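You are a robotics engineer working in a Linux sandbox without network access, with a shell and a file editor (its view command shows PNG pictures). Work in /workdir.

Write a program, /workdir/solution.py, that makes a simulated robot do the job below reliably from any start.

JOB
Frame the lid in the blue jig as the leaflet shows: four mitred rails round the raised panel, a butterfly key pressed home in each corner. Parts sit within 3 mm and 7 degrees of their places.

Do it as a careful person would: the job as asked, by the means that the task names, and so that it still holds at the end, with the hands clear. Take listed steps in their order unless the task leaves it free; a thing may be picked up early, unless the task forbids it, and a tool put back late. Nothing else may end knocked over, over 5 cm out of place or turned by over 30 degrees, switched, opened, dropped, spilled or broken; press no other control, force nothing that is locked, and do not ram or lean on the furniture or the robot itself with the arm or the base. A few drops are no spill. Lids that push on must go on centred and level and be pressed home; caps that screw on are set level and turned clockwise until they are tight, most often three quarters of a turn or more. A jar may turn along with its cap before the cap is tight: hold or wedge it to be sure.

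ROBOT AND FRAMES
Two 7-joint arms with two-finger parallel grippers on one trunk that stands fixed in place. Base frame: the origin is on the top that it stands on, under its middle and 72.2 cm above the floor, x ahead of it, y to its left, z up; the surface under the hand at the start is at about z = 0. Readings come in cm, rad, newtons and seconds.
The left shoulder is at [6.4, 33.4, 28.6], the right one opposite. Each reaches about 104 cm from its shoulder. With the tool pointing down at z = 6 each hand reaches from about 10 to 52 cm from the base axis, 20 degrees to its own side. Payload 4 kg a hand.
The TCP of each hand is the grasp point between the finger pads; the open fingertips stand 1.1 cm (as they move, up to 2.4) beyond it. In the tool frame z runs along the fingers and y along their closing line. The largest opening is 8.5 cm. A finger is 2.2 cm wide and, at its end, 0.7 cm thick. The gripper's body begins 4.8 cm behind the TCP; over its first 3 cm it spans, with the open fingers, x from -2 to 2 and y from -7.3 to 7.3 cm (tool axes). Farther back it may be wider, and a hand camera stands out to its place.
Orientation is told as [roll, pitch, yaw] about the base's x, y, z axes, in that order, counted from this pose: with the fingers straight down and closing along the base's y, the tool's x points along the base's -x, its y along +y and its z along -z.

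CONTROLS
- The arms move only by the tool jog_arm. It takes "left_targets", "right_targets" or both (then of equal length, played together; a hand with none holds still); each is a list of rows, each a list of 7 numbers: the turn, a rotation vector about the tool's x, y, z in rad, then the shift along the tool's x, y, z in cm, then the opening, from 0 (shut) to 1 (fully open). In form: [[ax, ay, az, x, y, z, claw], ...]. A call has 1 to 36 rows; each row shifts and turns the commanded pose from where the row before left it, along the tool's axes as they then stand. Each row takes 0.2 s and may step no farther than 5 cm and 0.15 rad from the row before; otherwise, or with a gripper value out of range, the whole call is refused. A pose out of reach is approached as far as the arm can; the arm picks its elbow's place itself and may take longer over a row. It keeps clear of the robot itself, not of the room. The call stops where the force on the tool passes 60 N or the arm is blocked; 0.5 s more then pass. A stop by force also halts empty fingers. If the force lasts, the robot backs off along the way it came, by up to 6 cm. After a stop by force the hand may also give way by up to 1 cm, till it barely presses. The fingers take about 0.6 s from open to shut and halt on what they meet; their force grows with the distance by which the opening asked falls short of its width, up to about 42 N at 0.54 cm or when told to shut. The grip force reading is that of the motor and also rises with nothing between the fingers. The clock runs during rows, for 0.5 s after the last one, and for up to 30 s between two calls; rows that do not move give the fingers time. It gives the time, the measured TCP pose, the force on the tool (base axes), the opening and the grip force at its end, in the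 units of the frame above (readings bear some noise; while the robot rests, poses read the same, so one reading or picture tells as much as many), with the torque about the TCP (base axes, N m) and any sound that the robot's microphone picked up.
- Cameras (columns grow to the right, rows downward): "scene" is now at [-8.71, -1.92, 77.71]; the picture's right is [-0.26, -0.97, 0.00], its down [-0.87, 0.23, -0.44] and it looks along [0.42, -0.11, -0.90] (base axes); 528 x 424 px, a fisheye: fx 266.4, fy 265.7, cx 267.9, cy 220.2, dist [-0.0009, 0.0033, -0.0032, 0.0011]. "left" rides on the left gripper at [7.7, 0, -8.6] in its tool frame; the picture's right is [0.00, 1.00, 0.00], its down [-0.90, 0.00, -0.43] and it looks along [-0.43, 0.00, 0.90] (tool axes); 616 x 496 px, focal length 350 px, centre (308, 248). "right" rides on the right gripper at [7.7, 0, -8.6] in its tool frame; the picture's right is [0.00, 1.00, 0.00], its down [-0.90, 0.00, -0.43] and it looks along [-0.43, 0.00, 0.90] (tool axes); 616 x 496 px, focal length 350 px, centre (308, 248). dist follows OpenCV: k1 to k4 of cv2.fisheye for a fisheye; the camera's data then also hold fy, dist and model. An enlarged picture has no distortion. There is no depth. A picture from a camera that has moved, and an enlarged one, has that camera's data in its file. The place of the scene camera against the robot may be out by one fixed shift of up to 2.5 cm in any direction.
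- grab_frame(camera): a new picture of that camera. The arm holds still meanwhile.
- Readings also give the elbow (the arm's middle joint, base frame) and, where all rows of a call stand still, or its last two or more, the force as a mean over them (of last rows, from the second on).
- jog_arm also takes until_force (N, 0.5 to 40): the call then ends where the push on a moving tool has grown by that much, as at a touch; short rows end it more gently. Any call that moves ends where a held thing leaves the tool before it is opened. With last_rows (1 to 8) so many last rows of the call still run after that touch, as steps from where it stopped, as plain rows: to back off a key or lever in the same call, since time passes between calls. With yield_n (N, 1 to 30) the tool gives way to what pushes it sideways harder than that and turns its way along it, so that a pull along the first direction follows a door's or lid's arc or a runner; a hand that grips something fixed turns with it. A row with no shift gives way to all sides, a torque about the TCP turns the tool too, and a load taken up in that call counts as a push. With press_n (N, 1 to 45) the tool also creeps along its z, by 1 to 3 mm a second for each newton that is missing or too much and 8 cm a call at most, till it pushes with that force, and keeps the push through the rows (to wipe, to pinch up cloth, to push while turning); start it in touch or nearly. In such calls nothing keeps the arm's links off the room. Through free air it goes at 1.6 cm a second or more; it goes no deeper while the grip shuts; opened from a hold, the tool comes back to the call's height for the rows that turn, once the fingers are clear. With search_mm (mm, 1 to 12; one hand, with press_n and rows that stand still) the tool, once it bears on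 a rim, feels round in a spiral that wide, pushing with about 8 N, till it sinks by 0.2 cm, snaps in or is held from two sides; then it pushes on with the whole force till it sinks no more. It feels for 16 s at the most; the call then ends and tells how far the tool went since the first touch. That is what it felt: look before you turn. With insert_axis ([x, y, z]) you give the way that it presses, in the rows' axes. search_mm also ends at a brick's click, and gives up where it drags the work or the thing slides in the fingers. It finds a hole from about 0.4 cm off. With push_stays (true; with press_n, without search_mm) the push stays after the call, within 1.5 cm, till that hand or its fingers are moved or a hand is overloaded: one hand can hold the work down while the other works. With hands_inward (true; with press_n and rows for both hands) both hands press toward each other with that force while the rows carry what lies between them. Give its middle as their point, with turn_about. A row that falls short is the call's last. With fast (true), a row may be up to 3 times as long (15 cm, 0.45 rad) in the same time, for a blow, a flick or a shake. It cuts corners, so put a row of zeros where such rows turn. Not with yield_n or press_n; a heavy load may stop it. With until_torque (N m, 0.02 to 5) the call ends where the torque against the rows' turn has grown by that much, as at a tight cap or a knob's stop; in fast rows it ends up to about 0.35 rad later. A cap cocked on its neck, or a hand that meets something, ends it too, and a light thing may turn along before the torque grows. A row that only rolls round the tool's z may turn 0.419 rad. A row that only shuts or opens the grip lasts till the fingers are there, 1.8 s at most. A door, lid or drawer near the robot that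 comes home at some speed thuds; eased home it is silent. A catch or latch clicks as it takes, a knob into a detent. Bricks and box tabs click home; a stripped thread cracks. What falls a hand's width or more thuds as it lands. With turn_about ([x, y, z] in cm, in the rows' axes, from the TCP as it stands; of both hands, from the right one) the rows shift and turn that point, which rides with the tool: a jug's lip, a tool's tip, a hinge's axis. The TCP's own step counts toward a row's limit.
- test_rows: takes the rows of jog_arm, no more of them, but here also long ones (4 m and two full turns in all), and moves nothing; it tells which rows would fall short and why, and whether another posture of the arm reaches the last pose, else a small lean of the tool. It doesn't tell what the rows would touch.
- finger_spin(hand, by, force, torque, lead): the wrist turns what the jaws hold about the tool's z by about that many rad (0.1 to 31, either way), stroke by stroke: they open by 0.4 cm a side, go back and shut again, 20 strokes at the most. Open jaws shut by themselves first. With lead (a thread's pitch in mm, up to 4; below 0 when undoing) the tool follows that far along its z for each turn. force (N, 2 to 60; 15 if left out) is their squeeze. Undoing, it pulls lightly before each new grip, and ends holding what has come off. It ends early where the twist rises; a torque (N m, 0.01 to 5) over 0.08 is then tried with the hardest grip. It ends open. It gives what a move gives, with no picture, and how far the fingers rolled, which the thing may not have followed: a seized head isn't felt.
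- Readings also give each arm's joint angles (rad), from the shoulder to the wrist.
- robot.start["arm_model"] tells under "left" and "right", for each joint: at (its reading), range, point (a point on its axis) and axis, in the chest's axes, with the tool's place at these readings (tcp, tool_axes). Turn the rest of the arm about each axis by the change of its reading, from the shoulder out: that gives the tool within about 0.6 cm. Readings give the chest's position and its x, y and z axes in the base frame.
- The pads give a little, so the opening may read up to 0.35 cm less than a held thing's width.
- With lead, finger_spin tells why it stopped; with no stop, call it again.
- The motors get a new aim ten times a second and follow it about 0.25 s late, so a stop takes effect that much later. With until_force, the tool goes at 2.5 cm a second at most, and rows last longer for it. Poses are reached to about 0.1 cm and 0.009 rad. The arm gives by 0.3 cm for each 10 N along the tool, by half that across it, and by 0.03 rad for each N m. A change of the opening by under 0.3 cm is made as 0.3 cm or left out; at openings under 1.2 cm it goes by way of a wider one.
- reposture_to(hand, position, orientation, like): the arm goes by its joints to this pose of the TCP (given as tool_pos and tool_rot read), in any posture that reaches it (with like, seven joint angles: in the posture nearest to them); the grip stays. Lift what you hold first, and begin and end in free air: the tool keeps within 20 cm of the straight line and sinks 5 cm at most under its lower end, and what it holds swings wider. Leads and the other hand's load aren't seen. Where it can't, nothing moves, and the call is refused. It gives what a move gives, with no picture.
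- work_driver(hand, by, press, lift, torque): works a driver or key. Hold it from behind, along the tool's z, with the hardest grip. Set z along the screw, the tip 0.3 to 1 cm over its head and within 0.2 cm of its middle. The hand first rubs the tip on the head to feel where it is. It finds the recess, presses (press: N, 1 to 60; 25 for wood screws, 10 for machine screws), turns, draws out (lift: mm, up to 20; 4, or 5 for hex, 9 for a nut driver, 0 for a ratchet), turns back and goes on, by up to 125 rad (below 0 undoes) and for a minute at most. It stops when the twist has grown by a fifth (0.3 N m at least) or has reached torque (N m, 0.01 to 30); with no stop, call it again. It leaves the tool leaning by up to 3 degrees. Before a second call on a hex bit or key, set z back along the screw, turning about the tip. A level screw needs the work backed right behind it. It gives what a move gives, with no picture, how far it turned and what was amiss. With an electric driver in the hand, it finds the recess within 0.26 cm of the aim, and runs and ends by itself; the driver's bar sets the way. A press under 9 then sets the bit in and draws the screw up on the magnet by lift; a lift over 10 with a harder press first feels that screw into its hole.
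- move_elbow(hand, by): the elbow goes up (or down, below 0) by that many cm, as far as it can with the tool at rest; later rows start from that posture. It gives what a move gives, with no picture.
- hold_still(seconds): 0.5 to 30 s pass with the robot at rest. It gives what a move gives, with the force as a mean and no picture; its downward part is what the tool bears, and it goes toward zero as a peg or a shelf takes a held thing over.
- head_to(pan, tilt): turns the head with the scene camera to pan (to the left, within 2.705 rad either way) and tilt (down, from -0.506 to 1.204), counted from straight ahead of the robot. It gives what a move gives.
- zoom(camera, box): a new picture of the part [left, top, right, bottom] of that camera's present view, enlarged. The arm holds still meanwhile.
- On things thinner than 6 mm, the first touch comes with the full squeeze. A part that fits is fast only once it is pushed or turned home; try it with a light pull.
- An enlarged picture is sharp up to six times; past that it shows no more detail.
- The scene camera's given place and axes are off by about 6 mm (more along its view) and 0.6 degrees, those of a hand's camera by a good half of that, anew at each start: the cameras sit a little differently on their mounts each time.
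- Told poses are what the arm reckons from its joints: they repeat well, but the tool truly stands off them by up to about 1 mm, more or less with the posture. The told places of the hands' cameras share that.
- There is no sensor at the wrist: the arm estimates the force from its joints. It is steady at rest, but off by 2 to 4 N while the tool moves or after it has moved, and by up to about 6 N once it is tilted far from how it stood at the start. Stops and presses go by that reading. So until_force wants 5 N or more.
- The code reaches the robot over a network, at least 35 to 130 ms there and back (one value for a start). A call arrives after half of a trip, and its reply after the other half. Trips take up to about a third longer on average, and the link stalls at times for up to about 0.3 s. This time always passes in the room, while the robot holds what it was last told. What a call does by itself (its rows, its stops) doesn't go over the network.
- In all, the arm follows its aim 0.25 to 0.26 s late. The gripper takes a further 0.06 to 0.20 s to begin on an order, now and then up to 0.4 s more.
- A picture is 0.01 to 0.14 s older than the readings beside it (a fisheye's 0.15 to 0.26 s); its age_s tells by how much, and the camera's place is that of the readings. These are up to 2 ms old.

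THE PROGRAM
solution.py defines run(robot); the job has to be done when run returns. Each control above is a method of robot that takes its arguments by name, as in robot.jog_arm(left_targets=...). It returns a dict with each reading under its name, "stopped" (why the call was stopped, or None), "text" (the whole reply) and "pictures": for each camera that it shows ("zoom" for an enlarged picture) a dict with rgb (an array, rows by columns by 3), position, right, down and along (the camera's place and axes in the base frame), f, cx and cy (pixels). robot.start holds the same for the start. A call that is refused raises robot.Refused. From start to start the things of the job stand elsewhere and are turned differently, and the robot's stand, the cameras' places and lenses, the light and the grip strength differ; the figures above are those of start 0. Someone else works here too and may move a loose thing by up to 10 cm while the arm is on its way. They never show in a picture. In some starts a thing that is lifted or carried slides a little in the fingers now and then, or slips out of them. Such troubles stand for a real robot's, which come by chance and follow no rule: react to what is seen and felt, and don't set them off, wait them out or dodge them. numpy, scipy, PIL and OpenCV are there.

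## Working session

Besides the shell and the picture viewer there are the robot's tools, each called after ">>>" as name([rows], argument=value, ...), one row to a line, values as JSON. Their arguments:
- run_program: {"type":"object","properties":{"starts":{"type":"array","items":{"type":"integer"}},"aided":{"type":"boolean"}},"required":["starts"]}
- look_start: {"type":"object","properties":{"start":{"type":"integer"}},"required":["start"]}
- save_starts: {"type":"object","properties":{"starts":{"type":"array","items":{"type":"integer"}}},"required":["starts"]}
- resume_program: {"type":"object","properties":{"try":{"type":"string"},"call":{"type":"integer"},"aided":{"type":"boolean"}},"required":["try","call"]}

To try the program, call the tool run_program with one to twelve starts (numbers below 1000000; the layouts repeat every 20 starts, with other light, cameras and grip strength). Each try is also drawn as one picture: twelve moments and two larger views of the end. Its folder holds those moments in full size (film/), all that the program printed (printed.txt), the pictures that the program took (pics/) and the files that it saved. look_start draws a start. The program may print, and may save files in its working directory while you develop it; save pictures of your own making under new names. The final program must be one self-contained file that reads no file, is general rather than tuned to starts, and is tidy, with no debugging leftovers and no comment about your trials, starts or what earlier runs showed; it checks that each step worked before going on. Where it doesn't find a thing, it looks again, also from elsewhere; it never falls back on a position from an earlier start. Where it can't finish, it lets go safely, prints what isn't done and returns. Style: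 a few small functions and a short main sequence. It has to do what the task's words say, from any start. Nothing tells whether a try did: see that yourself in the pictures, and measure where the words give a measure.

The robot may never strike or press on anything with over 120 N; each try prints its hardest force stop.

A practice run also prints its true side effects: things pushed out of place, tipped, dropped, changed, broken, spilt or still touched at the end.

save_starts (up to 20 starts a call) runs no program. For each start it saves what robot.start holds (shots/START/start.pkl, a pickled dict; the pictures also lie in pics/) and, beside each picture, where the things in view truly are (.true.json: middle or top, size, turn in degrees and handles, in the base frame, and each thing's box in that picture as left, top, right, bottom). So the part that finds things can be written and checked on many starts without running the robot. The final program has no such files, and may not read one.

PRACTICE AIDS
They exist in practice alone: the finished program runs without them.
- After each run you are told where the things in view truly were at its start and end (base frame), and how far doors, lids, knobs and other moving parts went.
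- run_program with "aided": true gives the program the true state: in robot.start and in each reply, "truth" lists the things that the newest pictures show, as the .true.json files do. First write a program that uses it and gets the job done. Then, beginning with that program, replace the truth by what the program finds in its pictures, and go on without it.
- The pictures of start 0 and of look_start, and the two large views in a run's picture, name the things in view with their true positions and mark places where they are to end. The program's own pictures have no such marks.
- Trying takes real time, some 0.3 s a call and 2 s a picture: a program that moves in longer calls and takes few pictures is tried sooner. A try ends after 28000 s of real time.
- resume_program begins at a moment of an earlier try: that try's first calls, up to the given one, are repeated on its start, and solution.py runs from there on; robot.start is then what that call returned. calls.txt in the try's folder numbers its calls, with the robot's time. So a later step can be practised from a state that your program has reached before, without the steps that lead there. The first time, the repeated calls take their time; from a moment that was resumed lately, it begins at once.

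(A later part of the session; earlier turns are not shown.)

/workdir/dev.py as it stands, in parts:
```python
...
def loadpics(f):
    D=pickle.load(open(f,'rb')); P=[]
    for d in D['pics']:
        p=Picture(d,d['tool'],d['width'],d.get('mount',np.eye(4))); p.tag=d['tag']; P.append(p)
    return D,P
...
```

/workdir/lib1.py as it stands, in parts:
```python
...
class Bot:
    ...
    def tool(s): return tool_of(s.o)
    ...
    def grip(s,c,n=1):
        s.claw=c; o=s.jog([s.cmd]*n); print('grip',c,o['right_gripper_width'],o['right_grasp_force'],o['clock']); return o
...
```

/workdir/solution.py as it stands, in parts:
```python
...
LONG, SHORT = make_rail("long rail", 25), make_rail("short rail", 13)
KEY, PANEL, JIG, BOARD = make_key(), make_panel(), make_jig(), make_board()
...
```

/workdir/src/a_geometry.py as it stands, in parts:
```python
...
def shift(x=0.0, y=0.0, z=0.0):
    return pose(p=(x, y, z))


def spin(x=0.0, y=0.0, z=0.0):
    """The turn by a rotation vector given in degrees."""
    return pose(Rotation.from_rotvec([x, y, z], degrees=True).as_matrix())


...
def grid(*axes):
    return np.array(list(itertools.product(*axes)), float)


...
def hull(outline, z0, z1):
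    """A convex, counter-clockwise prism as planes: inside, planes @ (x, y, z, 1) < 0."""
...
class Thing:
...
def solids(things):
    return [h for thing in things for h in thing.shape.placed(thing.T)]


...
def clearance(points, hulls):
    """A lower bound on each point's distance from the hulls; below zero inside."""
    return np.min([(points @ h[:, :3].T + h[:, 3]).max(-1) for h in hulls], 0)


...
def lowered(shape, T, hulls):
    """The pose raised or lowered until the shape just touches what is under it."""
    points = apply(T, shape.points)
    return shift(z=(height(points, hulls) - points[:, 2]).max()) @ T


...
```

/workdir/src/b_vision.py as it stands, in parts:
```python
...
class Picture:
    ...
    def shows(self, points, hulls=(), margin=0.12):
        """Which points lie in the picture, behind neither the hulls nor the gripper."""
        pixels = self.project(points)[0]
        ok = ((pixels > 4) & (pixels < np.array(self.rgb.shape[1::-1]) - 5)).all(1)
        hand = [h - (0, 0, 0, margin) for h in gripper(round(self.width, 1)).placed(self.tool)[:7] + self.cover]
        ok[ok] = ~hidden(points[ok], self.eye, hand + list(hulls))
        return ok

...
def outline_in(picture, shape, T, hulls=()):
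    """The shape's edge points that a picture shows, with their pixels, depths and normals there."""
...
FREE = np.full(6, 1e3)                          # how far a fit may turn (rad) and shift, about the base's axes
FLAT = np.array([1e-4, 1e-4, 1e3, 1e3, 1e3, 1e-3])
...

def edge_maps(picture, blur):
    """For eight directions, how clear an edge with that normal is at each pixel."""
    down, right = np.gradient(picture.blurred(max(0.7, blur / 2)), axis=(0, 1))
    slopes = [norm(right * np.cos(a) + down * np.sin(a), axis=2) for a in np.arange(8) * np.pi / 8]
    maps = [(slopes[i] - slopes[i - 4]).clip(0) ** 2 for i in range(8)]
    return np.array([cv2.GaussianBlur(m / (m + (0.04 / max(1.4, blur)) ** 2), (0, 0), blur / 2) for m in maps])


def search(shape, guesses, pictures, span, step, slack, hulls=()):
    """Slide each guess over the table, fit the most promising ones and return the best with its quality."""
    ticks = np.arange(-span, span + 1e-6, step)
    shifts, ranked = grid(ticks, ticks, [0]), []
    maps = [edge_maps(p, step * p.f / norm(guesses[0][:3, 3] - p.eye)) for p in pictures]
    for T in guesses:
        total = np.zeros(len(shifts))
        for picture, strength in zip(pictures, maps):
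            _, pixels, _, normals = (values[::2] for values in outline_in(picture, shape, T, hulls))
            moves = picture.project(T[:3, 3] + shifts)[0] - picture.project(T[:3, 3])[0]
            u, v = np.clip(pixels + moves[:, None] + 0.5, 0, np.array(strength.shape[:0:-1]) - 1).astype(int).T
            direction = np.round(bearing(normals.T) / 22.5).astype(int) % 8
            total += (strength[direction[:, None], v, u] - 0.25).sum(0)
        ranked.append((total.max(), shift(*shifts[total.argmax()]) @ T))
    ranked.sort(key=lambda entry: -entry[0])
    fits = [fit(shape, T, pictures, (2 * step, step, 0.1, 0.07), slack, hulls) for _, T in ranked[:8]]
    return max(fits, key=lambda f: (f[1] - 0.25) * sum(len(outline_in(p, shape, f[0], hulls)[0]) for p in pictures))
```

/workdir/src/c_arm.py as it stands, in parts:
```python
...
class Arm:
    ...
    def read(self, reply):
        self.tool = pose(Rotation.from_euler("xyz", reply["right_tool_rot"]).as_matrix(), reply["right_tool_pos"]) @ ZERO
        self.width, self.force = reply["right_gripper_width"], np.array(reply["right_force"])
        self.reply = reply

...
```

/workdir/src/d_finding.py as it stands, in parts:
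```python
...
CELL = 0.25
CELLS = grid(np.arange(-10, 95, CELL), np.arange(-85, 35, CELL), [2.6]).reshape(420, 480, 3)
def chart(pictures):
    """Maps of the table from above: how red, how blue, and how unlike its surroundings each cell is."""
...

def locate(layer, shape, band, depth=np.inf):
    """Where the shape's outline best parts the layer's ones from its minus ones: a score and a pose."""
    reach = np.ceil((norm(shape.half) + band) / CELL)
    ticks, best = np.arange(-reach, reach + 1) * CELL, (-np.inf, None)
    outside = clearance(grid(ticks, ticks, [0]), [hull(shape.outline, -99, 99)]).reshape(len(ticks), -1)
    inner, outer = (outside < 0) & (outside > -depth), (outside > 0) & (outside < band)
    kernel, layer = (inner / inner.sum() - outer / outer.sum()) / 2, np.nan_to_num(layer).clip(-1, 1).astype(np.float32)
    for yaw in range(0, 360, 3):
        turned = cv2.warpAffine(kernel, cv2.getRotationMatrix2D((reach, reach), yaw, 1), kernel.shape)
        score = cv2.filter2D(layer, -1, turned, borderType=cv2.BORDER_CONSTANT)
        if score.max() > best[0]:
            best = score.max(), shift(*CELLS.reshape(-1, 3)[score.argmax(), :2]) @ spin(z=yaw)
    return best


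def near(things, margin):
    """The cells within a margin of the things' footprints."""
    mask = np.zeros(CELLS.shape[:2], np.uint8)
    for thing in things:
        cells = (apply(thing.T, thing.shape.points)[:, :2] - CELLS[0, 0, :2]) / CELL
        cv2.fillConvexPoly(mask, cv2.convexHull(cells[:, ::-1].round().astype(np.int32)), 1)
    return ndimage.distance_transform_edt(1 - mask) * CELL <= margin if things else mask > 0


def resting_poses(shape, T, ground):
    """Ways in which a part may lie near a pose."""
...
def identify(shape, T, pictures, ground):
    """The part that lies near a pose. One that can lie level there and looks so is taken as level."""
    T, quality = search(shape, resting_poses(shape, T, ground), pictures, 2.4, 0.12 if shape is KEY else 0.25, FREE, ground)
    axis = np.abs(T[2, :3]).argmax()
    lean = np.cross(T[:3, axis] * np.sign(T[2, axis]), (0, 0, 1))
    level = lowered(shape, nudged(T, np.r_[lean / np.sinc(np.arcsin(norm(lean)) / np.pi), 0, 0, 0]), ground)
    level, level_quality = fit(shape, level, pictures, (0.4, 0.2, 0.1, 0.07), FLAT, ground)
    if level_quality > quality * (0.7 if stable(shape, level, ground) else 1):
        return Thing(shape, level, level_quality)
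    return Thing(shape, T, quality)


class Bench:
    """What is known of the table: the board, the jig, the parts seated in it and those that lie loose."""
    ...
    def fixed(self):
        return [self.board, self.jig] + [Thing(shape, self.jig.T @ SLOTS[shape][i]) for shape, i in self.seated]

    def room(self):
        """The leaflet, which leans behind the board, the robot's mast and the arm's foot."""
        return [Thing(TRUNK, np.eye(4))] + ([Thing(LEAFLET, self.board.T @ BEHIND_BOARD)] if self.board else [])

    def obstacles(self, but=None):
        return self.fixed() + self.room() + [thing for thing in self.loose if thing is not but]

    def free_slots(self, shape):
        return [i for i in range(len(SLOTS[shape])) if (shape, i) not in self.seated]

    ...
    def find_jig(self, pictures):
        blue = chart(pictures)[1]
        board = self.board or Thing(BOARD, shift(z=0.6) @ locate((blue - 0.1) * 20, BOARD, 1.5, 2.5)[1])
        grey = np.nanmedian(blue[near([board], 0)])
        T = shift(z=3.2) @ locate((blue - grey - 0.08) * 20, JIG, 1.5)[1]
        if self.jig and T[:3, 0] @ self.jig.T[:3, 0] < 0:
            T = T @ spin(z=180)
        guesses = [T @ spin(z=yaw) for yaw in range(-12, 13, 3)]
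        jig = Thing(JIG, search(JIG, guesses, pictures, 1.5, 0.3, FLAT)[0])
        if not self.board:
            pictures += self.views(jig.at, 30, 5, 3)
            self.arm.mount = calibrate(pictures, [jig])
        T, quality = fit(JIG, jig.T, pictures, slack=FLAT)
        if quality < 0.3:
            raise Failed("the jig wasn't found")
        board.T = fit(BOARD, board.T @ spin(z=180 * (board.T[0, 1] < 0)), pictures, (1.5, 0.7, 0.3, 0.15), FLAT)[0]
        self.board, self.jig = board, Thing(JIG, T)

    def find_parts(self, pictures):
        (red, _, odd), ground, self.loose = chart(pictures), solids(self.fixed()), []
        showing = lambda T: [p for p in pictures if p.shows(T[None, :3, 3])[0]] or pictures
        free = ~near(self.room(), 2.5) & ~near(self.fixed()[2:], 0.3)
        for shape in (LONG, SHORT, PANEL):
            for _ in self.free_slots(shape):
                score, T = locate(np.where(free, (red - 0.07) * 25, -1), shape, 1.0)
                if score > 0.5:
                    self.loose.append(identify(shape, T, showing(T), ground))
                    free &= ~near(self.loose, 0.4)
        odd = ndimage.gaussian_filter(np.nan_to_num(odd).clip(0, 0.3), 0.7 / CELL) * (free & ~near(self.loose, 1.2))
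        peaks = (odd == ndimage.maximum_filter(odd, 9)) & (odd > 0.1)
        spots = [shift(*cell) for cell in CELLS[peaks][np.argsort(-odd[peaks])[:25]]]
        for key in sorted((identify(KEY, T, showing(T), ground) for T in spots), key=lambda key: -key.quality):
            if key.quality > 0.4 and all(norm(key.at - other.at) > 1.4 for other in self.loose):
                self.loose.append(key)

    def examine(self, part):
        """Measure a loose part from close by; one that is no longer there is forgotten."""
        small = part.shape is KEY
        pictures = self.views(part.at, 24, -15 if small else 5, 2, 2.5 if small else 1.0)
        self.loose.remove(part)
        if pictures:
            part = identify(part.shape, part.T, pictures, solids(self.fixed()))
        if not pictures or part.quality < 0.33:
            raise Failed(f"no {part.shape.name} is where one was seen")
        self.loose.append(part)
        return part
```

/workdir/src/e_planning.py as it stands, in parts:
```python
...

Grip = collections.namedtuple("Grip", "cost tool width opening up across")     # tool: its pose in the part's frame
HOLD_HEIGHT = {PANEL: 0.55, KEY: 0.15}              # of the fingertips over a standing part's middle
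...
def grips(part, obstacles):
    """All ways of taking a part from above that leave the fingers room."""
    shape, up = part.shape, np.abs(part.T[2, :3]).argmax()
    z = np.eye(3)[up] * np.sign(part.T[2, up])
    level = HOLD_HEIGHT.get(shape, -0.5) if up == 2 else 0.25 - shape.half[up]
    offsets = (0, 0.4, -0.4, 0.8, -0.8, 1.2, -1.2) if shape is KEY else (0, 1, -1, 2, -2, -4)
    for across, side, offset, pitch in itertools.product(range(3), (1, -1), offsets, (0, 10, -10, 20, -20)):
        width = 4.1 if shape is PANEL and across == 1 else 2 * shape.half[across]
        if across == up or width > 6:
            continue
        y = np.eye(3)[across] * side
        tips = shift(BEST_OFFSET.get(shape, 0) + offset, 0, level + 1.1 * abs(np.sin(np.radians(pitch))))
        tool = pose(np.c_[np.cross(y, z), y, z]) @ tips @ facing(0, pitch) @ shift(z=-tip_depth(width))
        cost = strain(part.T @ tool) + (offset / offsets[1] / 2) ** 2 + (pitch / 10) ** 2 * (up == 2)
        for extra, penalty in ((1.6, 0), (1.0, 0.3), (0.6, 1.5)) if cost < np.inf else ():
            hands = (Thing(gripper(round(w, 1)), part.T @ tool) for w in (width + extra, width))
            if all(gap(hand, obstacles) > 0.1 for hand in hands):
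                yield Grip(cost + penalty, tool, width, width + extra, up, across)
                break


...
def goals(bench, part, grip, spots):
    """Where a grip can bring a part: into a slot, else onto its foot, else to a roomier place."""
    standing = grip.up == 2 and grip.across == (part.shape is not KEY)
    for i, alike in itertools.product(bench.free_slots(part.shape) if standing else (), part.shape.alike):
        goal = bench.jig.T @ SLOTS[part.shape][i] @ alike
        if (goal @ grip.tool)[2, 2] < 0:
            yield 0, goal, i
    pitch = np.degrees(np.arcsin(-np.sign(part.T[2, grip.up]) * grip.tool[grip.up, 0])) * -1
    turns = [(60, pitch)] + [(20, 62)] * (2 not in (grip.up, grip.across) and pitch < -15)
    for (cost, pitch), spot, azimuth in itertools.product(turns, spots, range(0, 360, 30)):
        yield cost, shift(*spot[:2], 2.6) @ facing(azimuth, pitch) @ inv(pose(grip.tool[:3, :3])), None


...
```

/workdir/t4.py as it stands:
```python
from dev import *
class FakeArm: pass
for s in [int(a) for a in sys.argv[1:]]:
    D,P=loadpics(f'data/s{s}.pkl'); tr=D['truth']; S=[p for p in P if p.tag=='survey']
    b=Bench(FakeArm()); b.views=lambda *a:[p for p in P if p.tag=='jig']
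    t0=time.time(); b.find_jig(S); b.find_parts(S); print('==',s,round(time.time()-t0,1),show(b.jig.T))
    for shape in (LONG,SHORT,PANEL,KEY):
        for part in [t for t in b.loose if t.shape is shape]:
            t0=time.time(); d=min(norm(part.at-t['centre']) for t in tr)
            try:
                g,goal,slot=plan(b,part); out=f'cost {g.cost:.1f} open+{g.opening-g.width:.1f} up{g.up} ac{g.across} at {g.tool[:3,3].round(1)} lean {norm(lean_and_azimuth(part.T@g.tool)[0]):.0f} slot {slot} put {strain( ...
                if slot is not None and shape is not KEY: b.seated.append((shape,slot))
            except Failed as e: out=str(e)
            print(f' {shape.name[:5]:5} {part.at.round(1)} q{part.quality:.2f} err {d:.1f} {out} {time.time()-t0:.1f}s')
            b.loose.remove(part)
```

```bash
cd /workdir && python - <<'E'
s=open('src/d_finding.py').read()
old=s[s.index("def locate"):s.index("def near")]
new='''def locate(layer, shape, band, depth=np.inf):
    """Poses at which the shape's outline parts the layer's ones from its minus ones, with their scores, best first."""
    reach = np.ceil((norm(shape.half) + band) / CELL)
    ticks = np.arange(-reach, reach + 1) * CELL
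    outside = clearance(grid(ticks, ticks, [0]), [hull(shape.outline, -99, 99)]).reshape(len(ticks), -1)
    inner, outer = (outside < 0) & (outside > -depth), (outside > 0) & (outside < band)
    kernel, layer = (inner / inner.sum() - outer / outer.sum()) / 2, np.nan_to_num(layer).clip(-1, 1).astype(np.float32)
    turned = (cv2.warpAffine(kernel, cv2.getRotationMatrix2D((reach, reach), yaw, 1), kernel.shape) for yaw in range(0, 180, 3))
    scores = np.array([cv2.filter2D(layer, -1, (k + k[::-1, ::-1]) / 2, borderType=cv2.BORDER_CONSTANT) for k in turned])
    best = scores.max(0)
    return [(best[i, j], shift(*CELLS[i, j, :2]) @ spin(z=3 * scores[:, i, j].argmax())) for i, j in peaks(best, 3)]


def peaks(layer, apart):
    """The cells of the layer's highest local maxima, best first."""
    cells = np.argwhere(layer == ndimage.maximum_filter(layer, int(2 * apart / CELL) + 1))
    return cells[np.argsort(-layer[tuple(cells.T)])[:40]]


'''
s=s.replace(old,new)
s=s.replace("locate((blue - 0.1) * 20, BOARD, 1.5, 2.5)[1]","locate((blue - 0.1) * 20, BOARD, 1.5, 2.5)[0][1]").replace("locate((blue - grey - 0.08) * 20, JIG, 1.5)[1]","locate((blue - grey - 0.08) * 20, JIG, 1.5)[0][1]")
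old=s[s.index("    def find_parts"):s.index("    def examine")]
new='''    def find_parts(self, pictures):
        (red, _, odd), ground, self.loose = chart(pictures), solids(self.fixed()), []
        free = ~near(self.room(), 3.5) & ~near(self.fixed()[2:], 0.3)
        for shape in (LONG, SHORT, PANEL):
            if self.free_slots(shape):
                spots = locate(np.where(free, (red - 0.07) * 25, -1), shape, 1.0)[:len(self.free_slots(shape))]
                self.loose += [Thing(shape, lowered(shape, T, ground), score) for score, T in spots if score > 0.55]
                free &= ~near(self.loose, 0.8)
        odd = ndimage.gaussian_filter(np.nan_to_num(odd).clip(0, 0.3), 0.7 / CELL) * (free & ~near(self.loose, 1.5))
        keys = []
        for i, j in peaks(odd * np.where(near([self.jig], 1.5), 0.5, 1), 1):
            seen = [p for p in pictures if p.shows(CELLS[i, j, None])[0]]
            if seen and odd[i, j] > 0.12 and sum(key.quality > 0.55 for key in keys) < len(self.free_slots(KEY)):
                key = Thing(KEY, *search(KEY, resting_poses(KEY, shift(*CELLS[i, j]), ground), seen, 2.4, 0.15, FLAT))
                if key.quality > 0.4 and all(norm(key.at - other.at) > 1.4 for other in keys):
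                    keys.append(key)
        self.loose += keys

'''
s=s.replace(old,new)
s=s.replace('''    T, quality = search(shape, resting_poses(shape, T, ground), pictures, 2.4, 0.12 if shape is KEY else 0.25, FREE, ground)
''','''    span, step = (1.8, 0.12) if shape is KEY else (2.0, 0.25)
    T, quality = search(shape, resting_poses(shape, T, ground), pictures, span, step, FREE)
''').replace("(0.4, 0.2, 0.1, 0.07), FLAT, ground)","(0.4, 0.2, 0.1, 0.07), FLAT)")
open('src/d_finding.py','w').write(s)

s=open('src/b_vision.py').read()
s=s.replace('''def edge_maps(picture, blur):''','''@functools.lru_cache(8)
def edge_maps(picture, blur):''')
s=s.replace("edge_maps(p, step * p.f / norm(guesses[0][:3, 3] - p.eye))","edge_maps(p, round(step * p.f / norm(guesses[0][:3, 3] - p.eye) + 0.4))")
s=s.replace("slack, hulls=()):\n    \"\"\"Slide","slack):\n    \"\"\"Slide").replace("outline_in(picture, shape, T, hulls))\n            moves","outline_in(picture, shape, T))\n            moves").replace("0.1, 0.07), slack, hulls) for","0.1, 0.07), slack) for").replace("f[0], hulls)[0])","f[0])[0])")
open('src/b_vision.py','w').write(s)

s=open('src/e_planning.py').read()
s=s.replace('''    pitch = np.degrees(np.arcsin(-np.sign(part.T[2, grip.up]) * grip.tool[grip.up, 0])) * -1
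    turns = [(60, pitch)] + [(20, 62)] * (2 not in (grip.up, grip.across) and pitch < -15)
''','''    rolls = 2 not in (grip.up, grip.across) and grip.pitch < -15
    turns = [(60, grip.pitch)] + ([(20, 62)] if rolls else [])
''').replace('"cost tool width opening up across"','"cost tool width opening up across pitch"').replace("width + extra, up, across)","width + extra, up, across, pitch)")
open('src/e_planning.py','w').write(s)
E
(python t4.py 7 20 1 > view/o1.txt 2>&1 &  python t4.py 6 17 19 > view/o2.txt 2>&1; wait); cat view/o1.txt view/o2.txt
```

```text
== 7 38.3 [ 40.689 -24.568   3.197] yaw 134.90 up [-0.  0.  1.]
 long  [23.  -1.8  2.1] q0.84 err 0.2 cost 0.0 open+1.6 up2 ac1 at [4.5 0.  1.8] lean 0 slot 1 put 0.0 [ 44. -21.   4.] lean 0 0.4s
 long  [ 26.2 -10.    2.1] q0.81 err 0.2 cost 0.0 open+1.6 up2 ac1 at [4.5 0.  1.8] lean 0 slot 0 put 0.2 [ 37. -28.   4.] lean 0 0.3s
 short [17.2  9.   2.1] q0.74 err 0.6 cost 0.0 open+1.6 up2 ac1 at [0.  0.  1.8] lean 0 slot 1 put 0.0 [ 33. -17.   4.] lean 0 0.8s
 short [12.8 -3.2  2.1] q0.67 err 1.0 cost 0.1 open+1.6 up2 ac1 at [0.  0.  1.8] lean 0 slot 0 put 0.8 [ 48. -32.   4.] lean 0 0.4s
 panel [ 51.2 -42.8   2.6] q0.65 err 0.1 cost 0.0 open+1.6 up2 ac1 at [1.5 0.  2.8] lean 0 slot 0 put 0.0 [ 41. -25.   5.] lean 0 0.7s
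 key   [ 72.6 -54.5   0.7] q0.69 err 0.2 cost 0.9 open+1.6 up1 ac0 at [-0.   2.2 -0.8] lean 20 slot None put 0.0 [ 62. -46.   2.] lean 62 0.6s
 key   [ 65.1 -59.6   1.2] q0.65 err 0.2 cost 0.0 open+1.6 up2 ac0 at [0.  0.  2.5] lean 0 slot 1 put 0.0 [ 36. -14.   4.] lean 0 0.6s
 key   [ 73.  -46.6   2.4] q0.59 err 0.1 cost 0.5 open+1.6 up2 ac0 at [0.  0.  2.5] lean 0 slot 1 put 0.0 [ 36. -14.   4.] lean 0 0.5s
 key   [17.7 14.1  1.2] q0.42 err 4.6 the key can't be gripped where it lies 0.9s
 key   [18.7  5.7  1.9] q0.43 err 4.2 cost 0.0 open+1.6 up1 ac0 at [-0.   2.2 -0.8] lean 20 slot None put 0.0 [17.  3.  2.] lean 62 0.8s
 key   [17.8 13.4  2.4] q0.41 err 3.9 cost 0.0 open+1.6 up2 ac0 at [0.  0.  2.5] lean 0 slot 1 put 0.0 [ 36. -14.   4.] lean 0 0.6s
== 20 48.1 [ 37.373 -26.479   3.196] yaw 32.24 up [-0.    -0.001  1.   ]
 long  [ 27.  -12.8   2.1] q0.81 err 0.3 cost 0.0 open+1.6 up2 ac1 at [4.5 0.  1.8] lean 0 slot 0 put 0.0 [ 35. -23.   4.] lean 0 0.2s
 long  [19.  -7.   2.1] q0.76 err 1.8 cost 0.0 open+1.6 up2 ac1 at [4.5 0.  1.8] lean 0 slot 1 put 1.4 [ 40. -30.   4.] lean 0 0.4s
 short [27.  10.   2.1] q0.71 err 0.5 cost 0.0 open+1.6 up2 ac1 at [0.  0.  1.8] lean 0 slot 1 put 0.0 [ 46. -21.   4.] lean 0 0.4s
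 panel [ 50.8 -44.5   2.6] q0.72 err 0.2 cost 0.0 open+1.6 up2 ac1 at [1.5 0.  2.8] lean 0 slot 0 put 0.0 [ 37. -26.   5.] lean 0 0.6s
 key   [ 69.  -52.4   2.4] q0.41 err 0.1 cost 0.0 open+1.6 up2 ac0 at [0.  0.  2.5] lean 0 slot 0 put 0.0 [ 44. -17.   4.] lean 0 0.5s
== 1 42.1 [ 33.476 -31.522   3.199] yaw 134.86 up [-0. -0.  1.]
 long  [ 21.2 -15.    2.1] q0.71 err 2.7 cost 0.6 open+1.6 up2 ac1 at [4.5 0.  1.8] lean 0 slot 1 put 0.0 [ 37. -28.   4.] lean 0 0.2s
 long  [16.8 -9.2  2.1] q0.57 err 3.6 cost 5.1 open+1.6 up2 ac1 at [-6.1 -0.   2. ] lean 10 slot 0 put 2.9 [ 30. -35.   4.] lean 10 0.3s
 short [20.8  3.2  2.1] q0.77 err 0.3 cost 0.0 open+1.6 up2 ac1 at [0.  0.  1.8] lean 0 slot 0 put 0.4 [ 41. -39.   4.] lean 0 0.4s
 panel [ 47.  -48.2   2.6] q0.62 err 0.4 cost 0.0 open+1.6 up2 ac1 at [1.5 0.  2.8] lean 0 slot 0 put 0.0 [ 33. -32.   5.] lean 0 0.6s
 key   [ 44.9 -61.    2.4] q0.44 err 0.2 cost 0.0 open+1.6 up2 ac0 at [0.  0.  2.5] lean 0 slot 2 put 0.0 [ 38. -42.   4.] lean 0 0.8s
 key   [ 44.4 -65.5   0.7] q0.41 err 0.2 cost 0.0 open+1.6 up1 ac0 at [0.  2.2 0.8] lean 20 slot None put 0.0 [ 50. -61.   2.] lean 62 0.5s
 key   [ 96.6 -62.3   1.2] q0.44 err 38.8 the key can't be gripped where it lies 0.0s
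 key   [30.6 31.5  1.2] q0.44 err 29.7 cost 0.0 open+1.6 up0 ac1 at [-1.7 -0.  -0.8] lean 20 slot None put 0.0 [19.  5.  3.] lean 62 0.4s
 key   [34.6 27.4  1.2] q0.43 err 27.6 cost 0.0 open+1.6 up0 ac1 at [-1.7 -0.  -0.8] lean 20 slot None put 0.0 [19.  5.  3.] lean 62 0.4s
== 6 52.3 [ 39.144 -22.795   3.195] yaw 45.89 up [-0.  0.  1.]
 long  [21.2 -4.5  2.1] q0.84 err 0.2 cost 0.0 open+1.6 up2 ac1 at [4.5 0.  1.8] lean 0 slot 0 put 0.0 [ 36. -20.   4.] lean 0 0.5s
 long  [26.2 -9.8  2.1] q0.79 err 0.1 cost 0.0 open+1.6 up2 ac1 at [4.5 0.  1.8] lean 0 slot 1 put 1.0 [ 43. -26.   4.] lean 0 0.3s
 short [21.2 12.   2.1] q0.70 err 0.2 cost 0.0 open+1.6 up2 ac1 at [0.  0.  1.8] lean 0 slot 1 put 0.0 [ 47. -15.   4.] lean 0 0.4s
 short [12.5 -3.2  2.1] q0.67 err 0.8 cost 0.1 open+1.6 up2 ac1 at [0.  0.  1.8] lean 0 slot 0 put 1.2 [ 32. -30.   4.] lean 0 0.4s
 panel [ 45.  -51.5   2.6] q0.76 err 0.7 cost 0.0 open+1.6 up2 ac1 at [-1.5 -0.   2.8] lean 0 slot 0 put 0.0 [ 39. -23.   5.] lean 0 0.2s
 key   [ 76.6 -48.6   0.7] q0.50 err 0.2 cost 0.7 open+1.6 up1 ac0 at [-0.   2.2 -0.8] lean 20 slot None put 0.0 [ 77. -39.   2.] lean 62 0.5s
 key   [ 61.2 -57.8   2.4] q0.51 err 0.1 cost 0.0 open+1.6 up2 ac0 at [0.  0.  2.5] lean 0 slot 0 put 0.0 [ 43. -12.   4.] lean 0 0.6s
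 key   [ 65.2 -41.3   2.4] q0.64 err 0.1 cost 0.0 open+1.6 up2 ac0 at [0.  0.  2.5] lean 0 slot 0 put 0.0 [ 43. -12.   4.] lean 0 0.8s
 key   [ 60.  -53.4   2.4] q0.60 err 0.1 cost 0.0 open+1.6 up2 ac0 at [0.  0.  2.5] lean 0 slot 0 put 0.0 [ 43. -12.   4.] lean 0 0.5s
== 17 50.2 [ 40.674 -24.325   3.192] yaw 135.06 up [-0.  0.  1.]
 long  [21.2 -4.5  2.1] q0.84 err 0.2 cost 0.0 open+1.6 up2 ac1 at [4.5 0.  1.8] lean 0 slot 1 put 0.0 [ 44. -21.   4.] lean 0 0.5s
 long  [26.2 -9.8  2.1] q0.81 err 0.1 cost 0.0 open+1.6 up2 ac1 at [4.5 0.  1.8] lean 0 slot 0 put 0.2 [ 37. -28.   4.] lean 0 0.3s
 short [27.  15.8  2.1] q0.76 err 0.8 cost 0.0 open+1.6 up2 ac1 at [0.  0.  1.8] lean 0 slot 1 put 0.0 [ 33. -17.   4.] lean 0 0.4s
 short [ 28.  -34.8   0.9] q0.76 err 0.7 cost 1.4 open+1.0 up2 ac1 at [-0.4 -0.   2. ] lean 10 slot 0 put 0.0 [ 48. -32.   4.] lean 10 0.1s
 panel [ 61.2 -63.    2.6] q0.80 err 0.9 cost 0.0 open+1.6 up2 ac1 at [1.5 0.  2.8] lean 0 slot 0 put 0.0 [ 41. -24.   5.] lean 0 0.4s
 key   [ 49.7 -54.    0.7] q0.40 err 0.1 cost 0.3 open+1.6 up1 ac0 at [-0.   2.2 -1.2] lean 20 slot None put 0.0 [ 53. -50.   2.] lean 62 0.7s
 key   [ 72.9 -44.2   2.4] q0.44 err 0.1 cost 0.3 open+1.6 up2 ac0 at [0.  0.  2.5] lean 0 slot 1 put 0.0 [ 36. -13.   4.] lean 0 0.6s
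 key   [ 65.9 -44.4   2.4] q0.49 err 0.1 cost 0.0 open+1.6 up2 ac0 at [0.  0.  2.5] lean 0 slot 1 put 0.0 [ 36. -13.   4.] lean 0 0.8s
== 19 16.5 [ 37.216 -27.957   3.193] yaw 135.00 up [-0. -0.  1.]
 long  [ 26.  -12.8   2.1] q0.79 err 0.2 cost 0.3 open+1.0 up2 ac1 at [4.5 0.  1.8] lean 0 slot 1 put 0.0 [ 41. -25.   4.] lean 0 0.3s
 long  [19.  -7.   2.1] q0.78 err 1.8 cost 0.3 open+1.6 up2 ac1 at [3.5 0.  1.8] lean 0 slot 0 put 1.1 [ 34. -31.   4.] lean 0 0.4s
 short [26.2 11.   2.1] q0.72 err 0.8 cost 0.1 open+1.6 up2 ac1 at [ 0.  -0.   1.8] lean 0 slot 0 put 0.0 [ 45. -36.   4.] lean 0 0.5s
 panel [ 41.2 -53.5   2.6] q0.83 err 1.3 cost 0.0 open+1.6 up2 ac1 at [1.5 0.  2.8] lean 0 slot 0 put 0.0 [ 37. -28.   5.] lean 0 0.5s
 key   [ 25.  -33.5   2.4] q0.63 err 13.3 cost 3.2 open+1.6 up2 ac0 at [ 0.  -1.2  2.7] lean 10 slot 0 put 0.0 [ 26. -24.   4.] lean 10 0.4s
 key   [ 65.5 -52.7   2.4] q0.57 err 0.2 cost 0.0 open+1.6 up2 ac0 at [0.  0.  2.5] lean 0 slot 1 put 0.0 [ 33. -17.   4.] lean 0 0.8s
 key   [ 62.9 -57.3   2.4] q0.62 err 0.2 cost 0.0 open+1.6 up2 ac0 at [0.  0.  2.5] lean 0 slot 1 put 0.0 [ 33. -17.   4.] lean 0 0.6s
 key   [ 60.3 -48.2   2.4] q0.77 err 0.1 cost 0.0 open+1.6 up2 ac0 at [0.  0.  2.5] lean 0 slot 1 put 0.0 [ 33. -17.   4.] lean 0 0.9s
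```

```bash
cd /workdir && python - <<'E'
s=open('src/d_finding.py').read()
s=s.replace("for yaw in range(0, 180, 3))","for yaw in range(0, 360, 4))").replace("cv2.filter2D(layer, -1, (k + k[::-1, ::-1]) / 2, borderType","cv2.filter2D(layer, -1, k, borderType").replace("spin(z=3 * scores","spin(z=4 * scores")
old=s[s.index("    def find_parts"):s.index("    def examine")]
new='''    def find_parts(self, pictures):
        (red, _, odd), ground, self.loose = chart(pictures), solids(self.fixed()), []
        taken = near(self.room(), 0.5) | near(self.fixed()[2:], 0.3)
        for shape in filter(self.free_slots, (LONG, SHORT, PANEL)):
            spots = locate(np.where(taken, -1, (red - 0.07) * 25), shape, 1.0)[:len(self.free_slots(shape))]
            self.loose += [Thing(shape, lowered(shape, T, ground), score) for score, T in spots if score > 0.5]
            taken |= near(self.loose, 0.8)
        odd = np.where(taken | near(self.loose, 1.8) | near(self.room(), 3), 0, np.nan_to_num(odd).clip(0, 0.3))
        odd = ndimage.gaussian_filter(odd * np.where(near([self.jig], 1.5), 0.6, 1), 0.7 / CELL)
        for i, j in peaks(odd, 1)[:len(self.free_slots(KEY)) + 3]:
            seen = [p for p in pictures if p.shows(CELLS[i, j, None])[0]]
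            if seen and odd[i, j] > 0.1:
                key = Thing(KEY, *search(KEY, resting_poses(KEY, shift(*CELLS[i, j]), ground), seen, 2.4, 0.12, FLAT))
                if all(norm(key.at - other.at) > 1.4 for other in self.loose):
                    self.loose.append(key)

'''
s=s.replace(old,new)
s=s.replace("for thing in self.loose if thing is not but]","for thing in self.loose if thing is not but and thing.quality > 0.45]")
s=s.replace("span, step = (1.8, 0.12) if shape is KEY else (2.0, 0.25)\n    T, quality = search(shape, resting_poses(shape, T, ground), pictures, span, step, FREE)","T, quality = search(shape, resting_poses(shape, T, ground), pictures, 2.4, 0.12 if shape is KEY else 0.25, FREE)").replace("(0.4, 0.2, 0.1, 0.07), FLAT)","(0.4, 0.2, 0.1), FLAT)")
open('src/d_finding.py','w').write(s)
s=open('src/b_vision.py').read()
s=s.replace("(2 * step, step, 0.1, 0.07), slack)","(2 * step, step, 0.1), slack)").replace("round(step * p.f / norm(guesses[0][:3, 3] - p.eye) + 0.4))","round(step * p.f / norm(guesses[0][:3, 3] - p.eye) * 3) / 3)")
open('src/b_vision.py','w').write(s)
E
cat > t4.py <<'E'
from dev import *
class FakeArm: pass
for s in [int(a) for a in sys.argv[1:]]:
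    D,P=loadpics(f'data/s{s}.pkl'); tr=D['truth']; S=[p for p in P if p.tag=='survey']
    b=Bench(FakeArm()); b.views=lambda *a:[p for p in P if p.tag=='jig']
    t0=time.time(); b.find_jig(S); b.find_parts(S)
    print('==',s,round(time.time()-t0,1),' '.join(f"{p.shape.name[0]}:q{p.quality:.2f}/{min(norm(p.at-t['centre']) for t in tr):.1f}" for p in b.loose))
E
(python t4.py 7 20 1 3 9 12 > view/o1.txt 2>&1 &  python t4.py 6 17 19 16 27 > view/o2.txt 2>&1; wait); cat view/o1.txt view/o2.txt
```

```text
== 7 23.8 l:q0.85/0.2 l:q0.84/0.2 s:q0.88/0.1 s:q0.85/0.6 p:q0.65/0.1 k:q0.77/0.2 k:q0.74/0.2 k:q0.70/0.1 k:q0.30/9.5 k:q0.28/9.3 k:q0.33/8.4 k:q0.28/11.4
== 20 29.1 l:q0.89/0.2 l:q0.86/0.3 s:q0.82/0.5 s:q0.59/2.4 p:q0.72/0.2 k:q0.51/0.1 k:q0.43/0.1 k:q0.47/0.0 k:q0.46/0.1 k:q0.26/11.4 k:q0.27/11.2 k:q0.26/13.7
== 1 16.4 l:q0.85/0.4 l:q0.72/3.6 s:q0.90/0.3 p:q0.62/0.4 k:q0.26/32.1 k:q0.24/32.4 k:q0.56/0.2 k:q0.49/0.2 k:q0.32/32.2 k:q0.45/0.2 k:q0.20/32.9
== 3 24.9 l:q0.85/0.1 l:q0.84/0.2 s:q0.89/0.2 s:q0.79/0.5 p:q0.84/0.1 k:q0.60/0.1 k:q0.44/0.1 k:q0.52/0.2 k:q0.64/0.1 k:q0.26/13.8 k:q0.27/13.1 k:q0.31/9.1
== 9 14.5 l:q0.88/0.4 l:q0.85/0.2 s:q0.86/0.1 s:q0.85/0.7 p:q0.68/0.1 k:q0.53/0.1 k:q0.63/0.1 k:q0.52/0.1 k:q0.60/0.1 k:q0.36/21.9 k:q0.26/18.5 k:q0.26/12.3
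== 12 26.0 l:q0.90/0.4 l:q0.83/0.5 s:q0.87/0.3 s:q0.61/1.0 p:q0.84/0.6 k:q0.54/0.3 k:q0.72/0.3 k:q0.68/0.3 k:q0.57/0.4 k:q0.28/9.6 k:q0.27/7.8 k:q0.23/13.7
== 6 26.5 l:q0.88/0.2 l:q0.83/0.4 s:q0.88/0.2 s:q0.81/0.2 p:q0.76/0.7 k:q0.61/0.2 k:q0.62/0.1 k:q0.72/0.1 k:q0.72/0.1 k:q0.31/13.7 k:q0.29/12.4 k:q0.29/12.6
== 17 25.0 l:q0.88/0.2 l:q0.85/0.4 s:q0.88/0.4 s:q0.88/0.7 p:q0.80/0.9 k:q0.48/0.1 k:q0.54/0.1 k:q0.60/0.1 k:q0.26/15.5 k:q0.28/8.0 k:q0.26/13.6 k:q0.30/9.4
== 19 25.5 l:q0.89/0.4 l:q0.80/0.5 s:q0.82/0.8 s:q0.61/2.6 p:q0.83/1.3 k:q0.72/13.3 k:q0.64/0.2 k:q0.73/0.2 k:q0.83/0.1 k:q0.26/10.0 k:q0.32/13.5 k:q0.28/11.3
== 16 28.1 l:q0.88/0.2 l:q0.83/0.1 s:q0.88/0.2 s:q0.82/0.7 p:q0.73/0.2 k:q0.46/0.1 k:q0.56/0.2 k:q0.56/0.1 k:q0.58/0.1 k:q0.30/9.0 k:q0.27/14.2 k:q0.26/10.8
== 27 20.6 l:q0.85/0.1 l:q0.85/0.4 s:q0.88/0.2 s:q0.86/0.4 p:q0.63/0.3 k:q0.67/0.1 k:q0.63/0.1 k:q0.69/0.0 k:q0.39/19.8 k:q0.19/16.1 k:q0.29/10.8 k:q0.27/9.8
```

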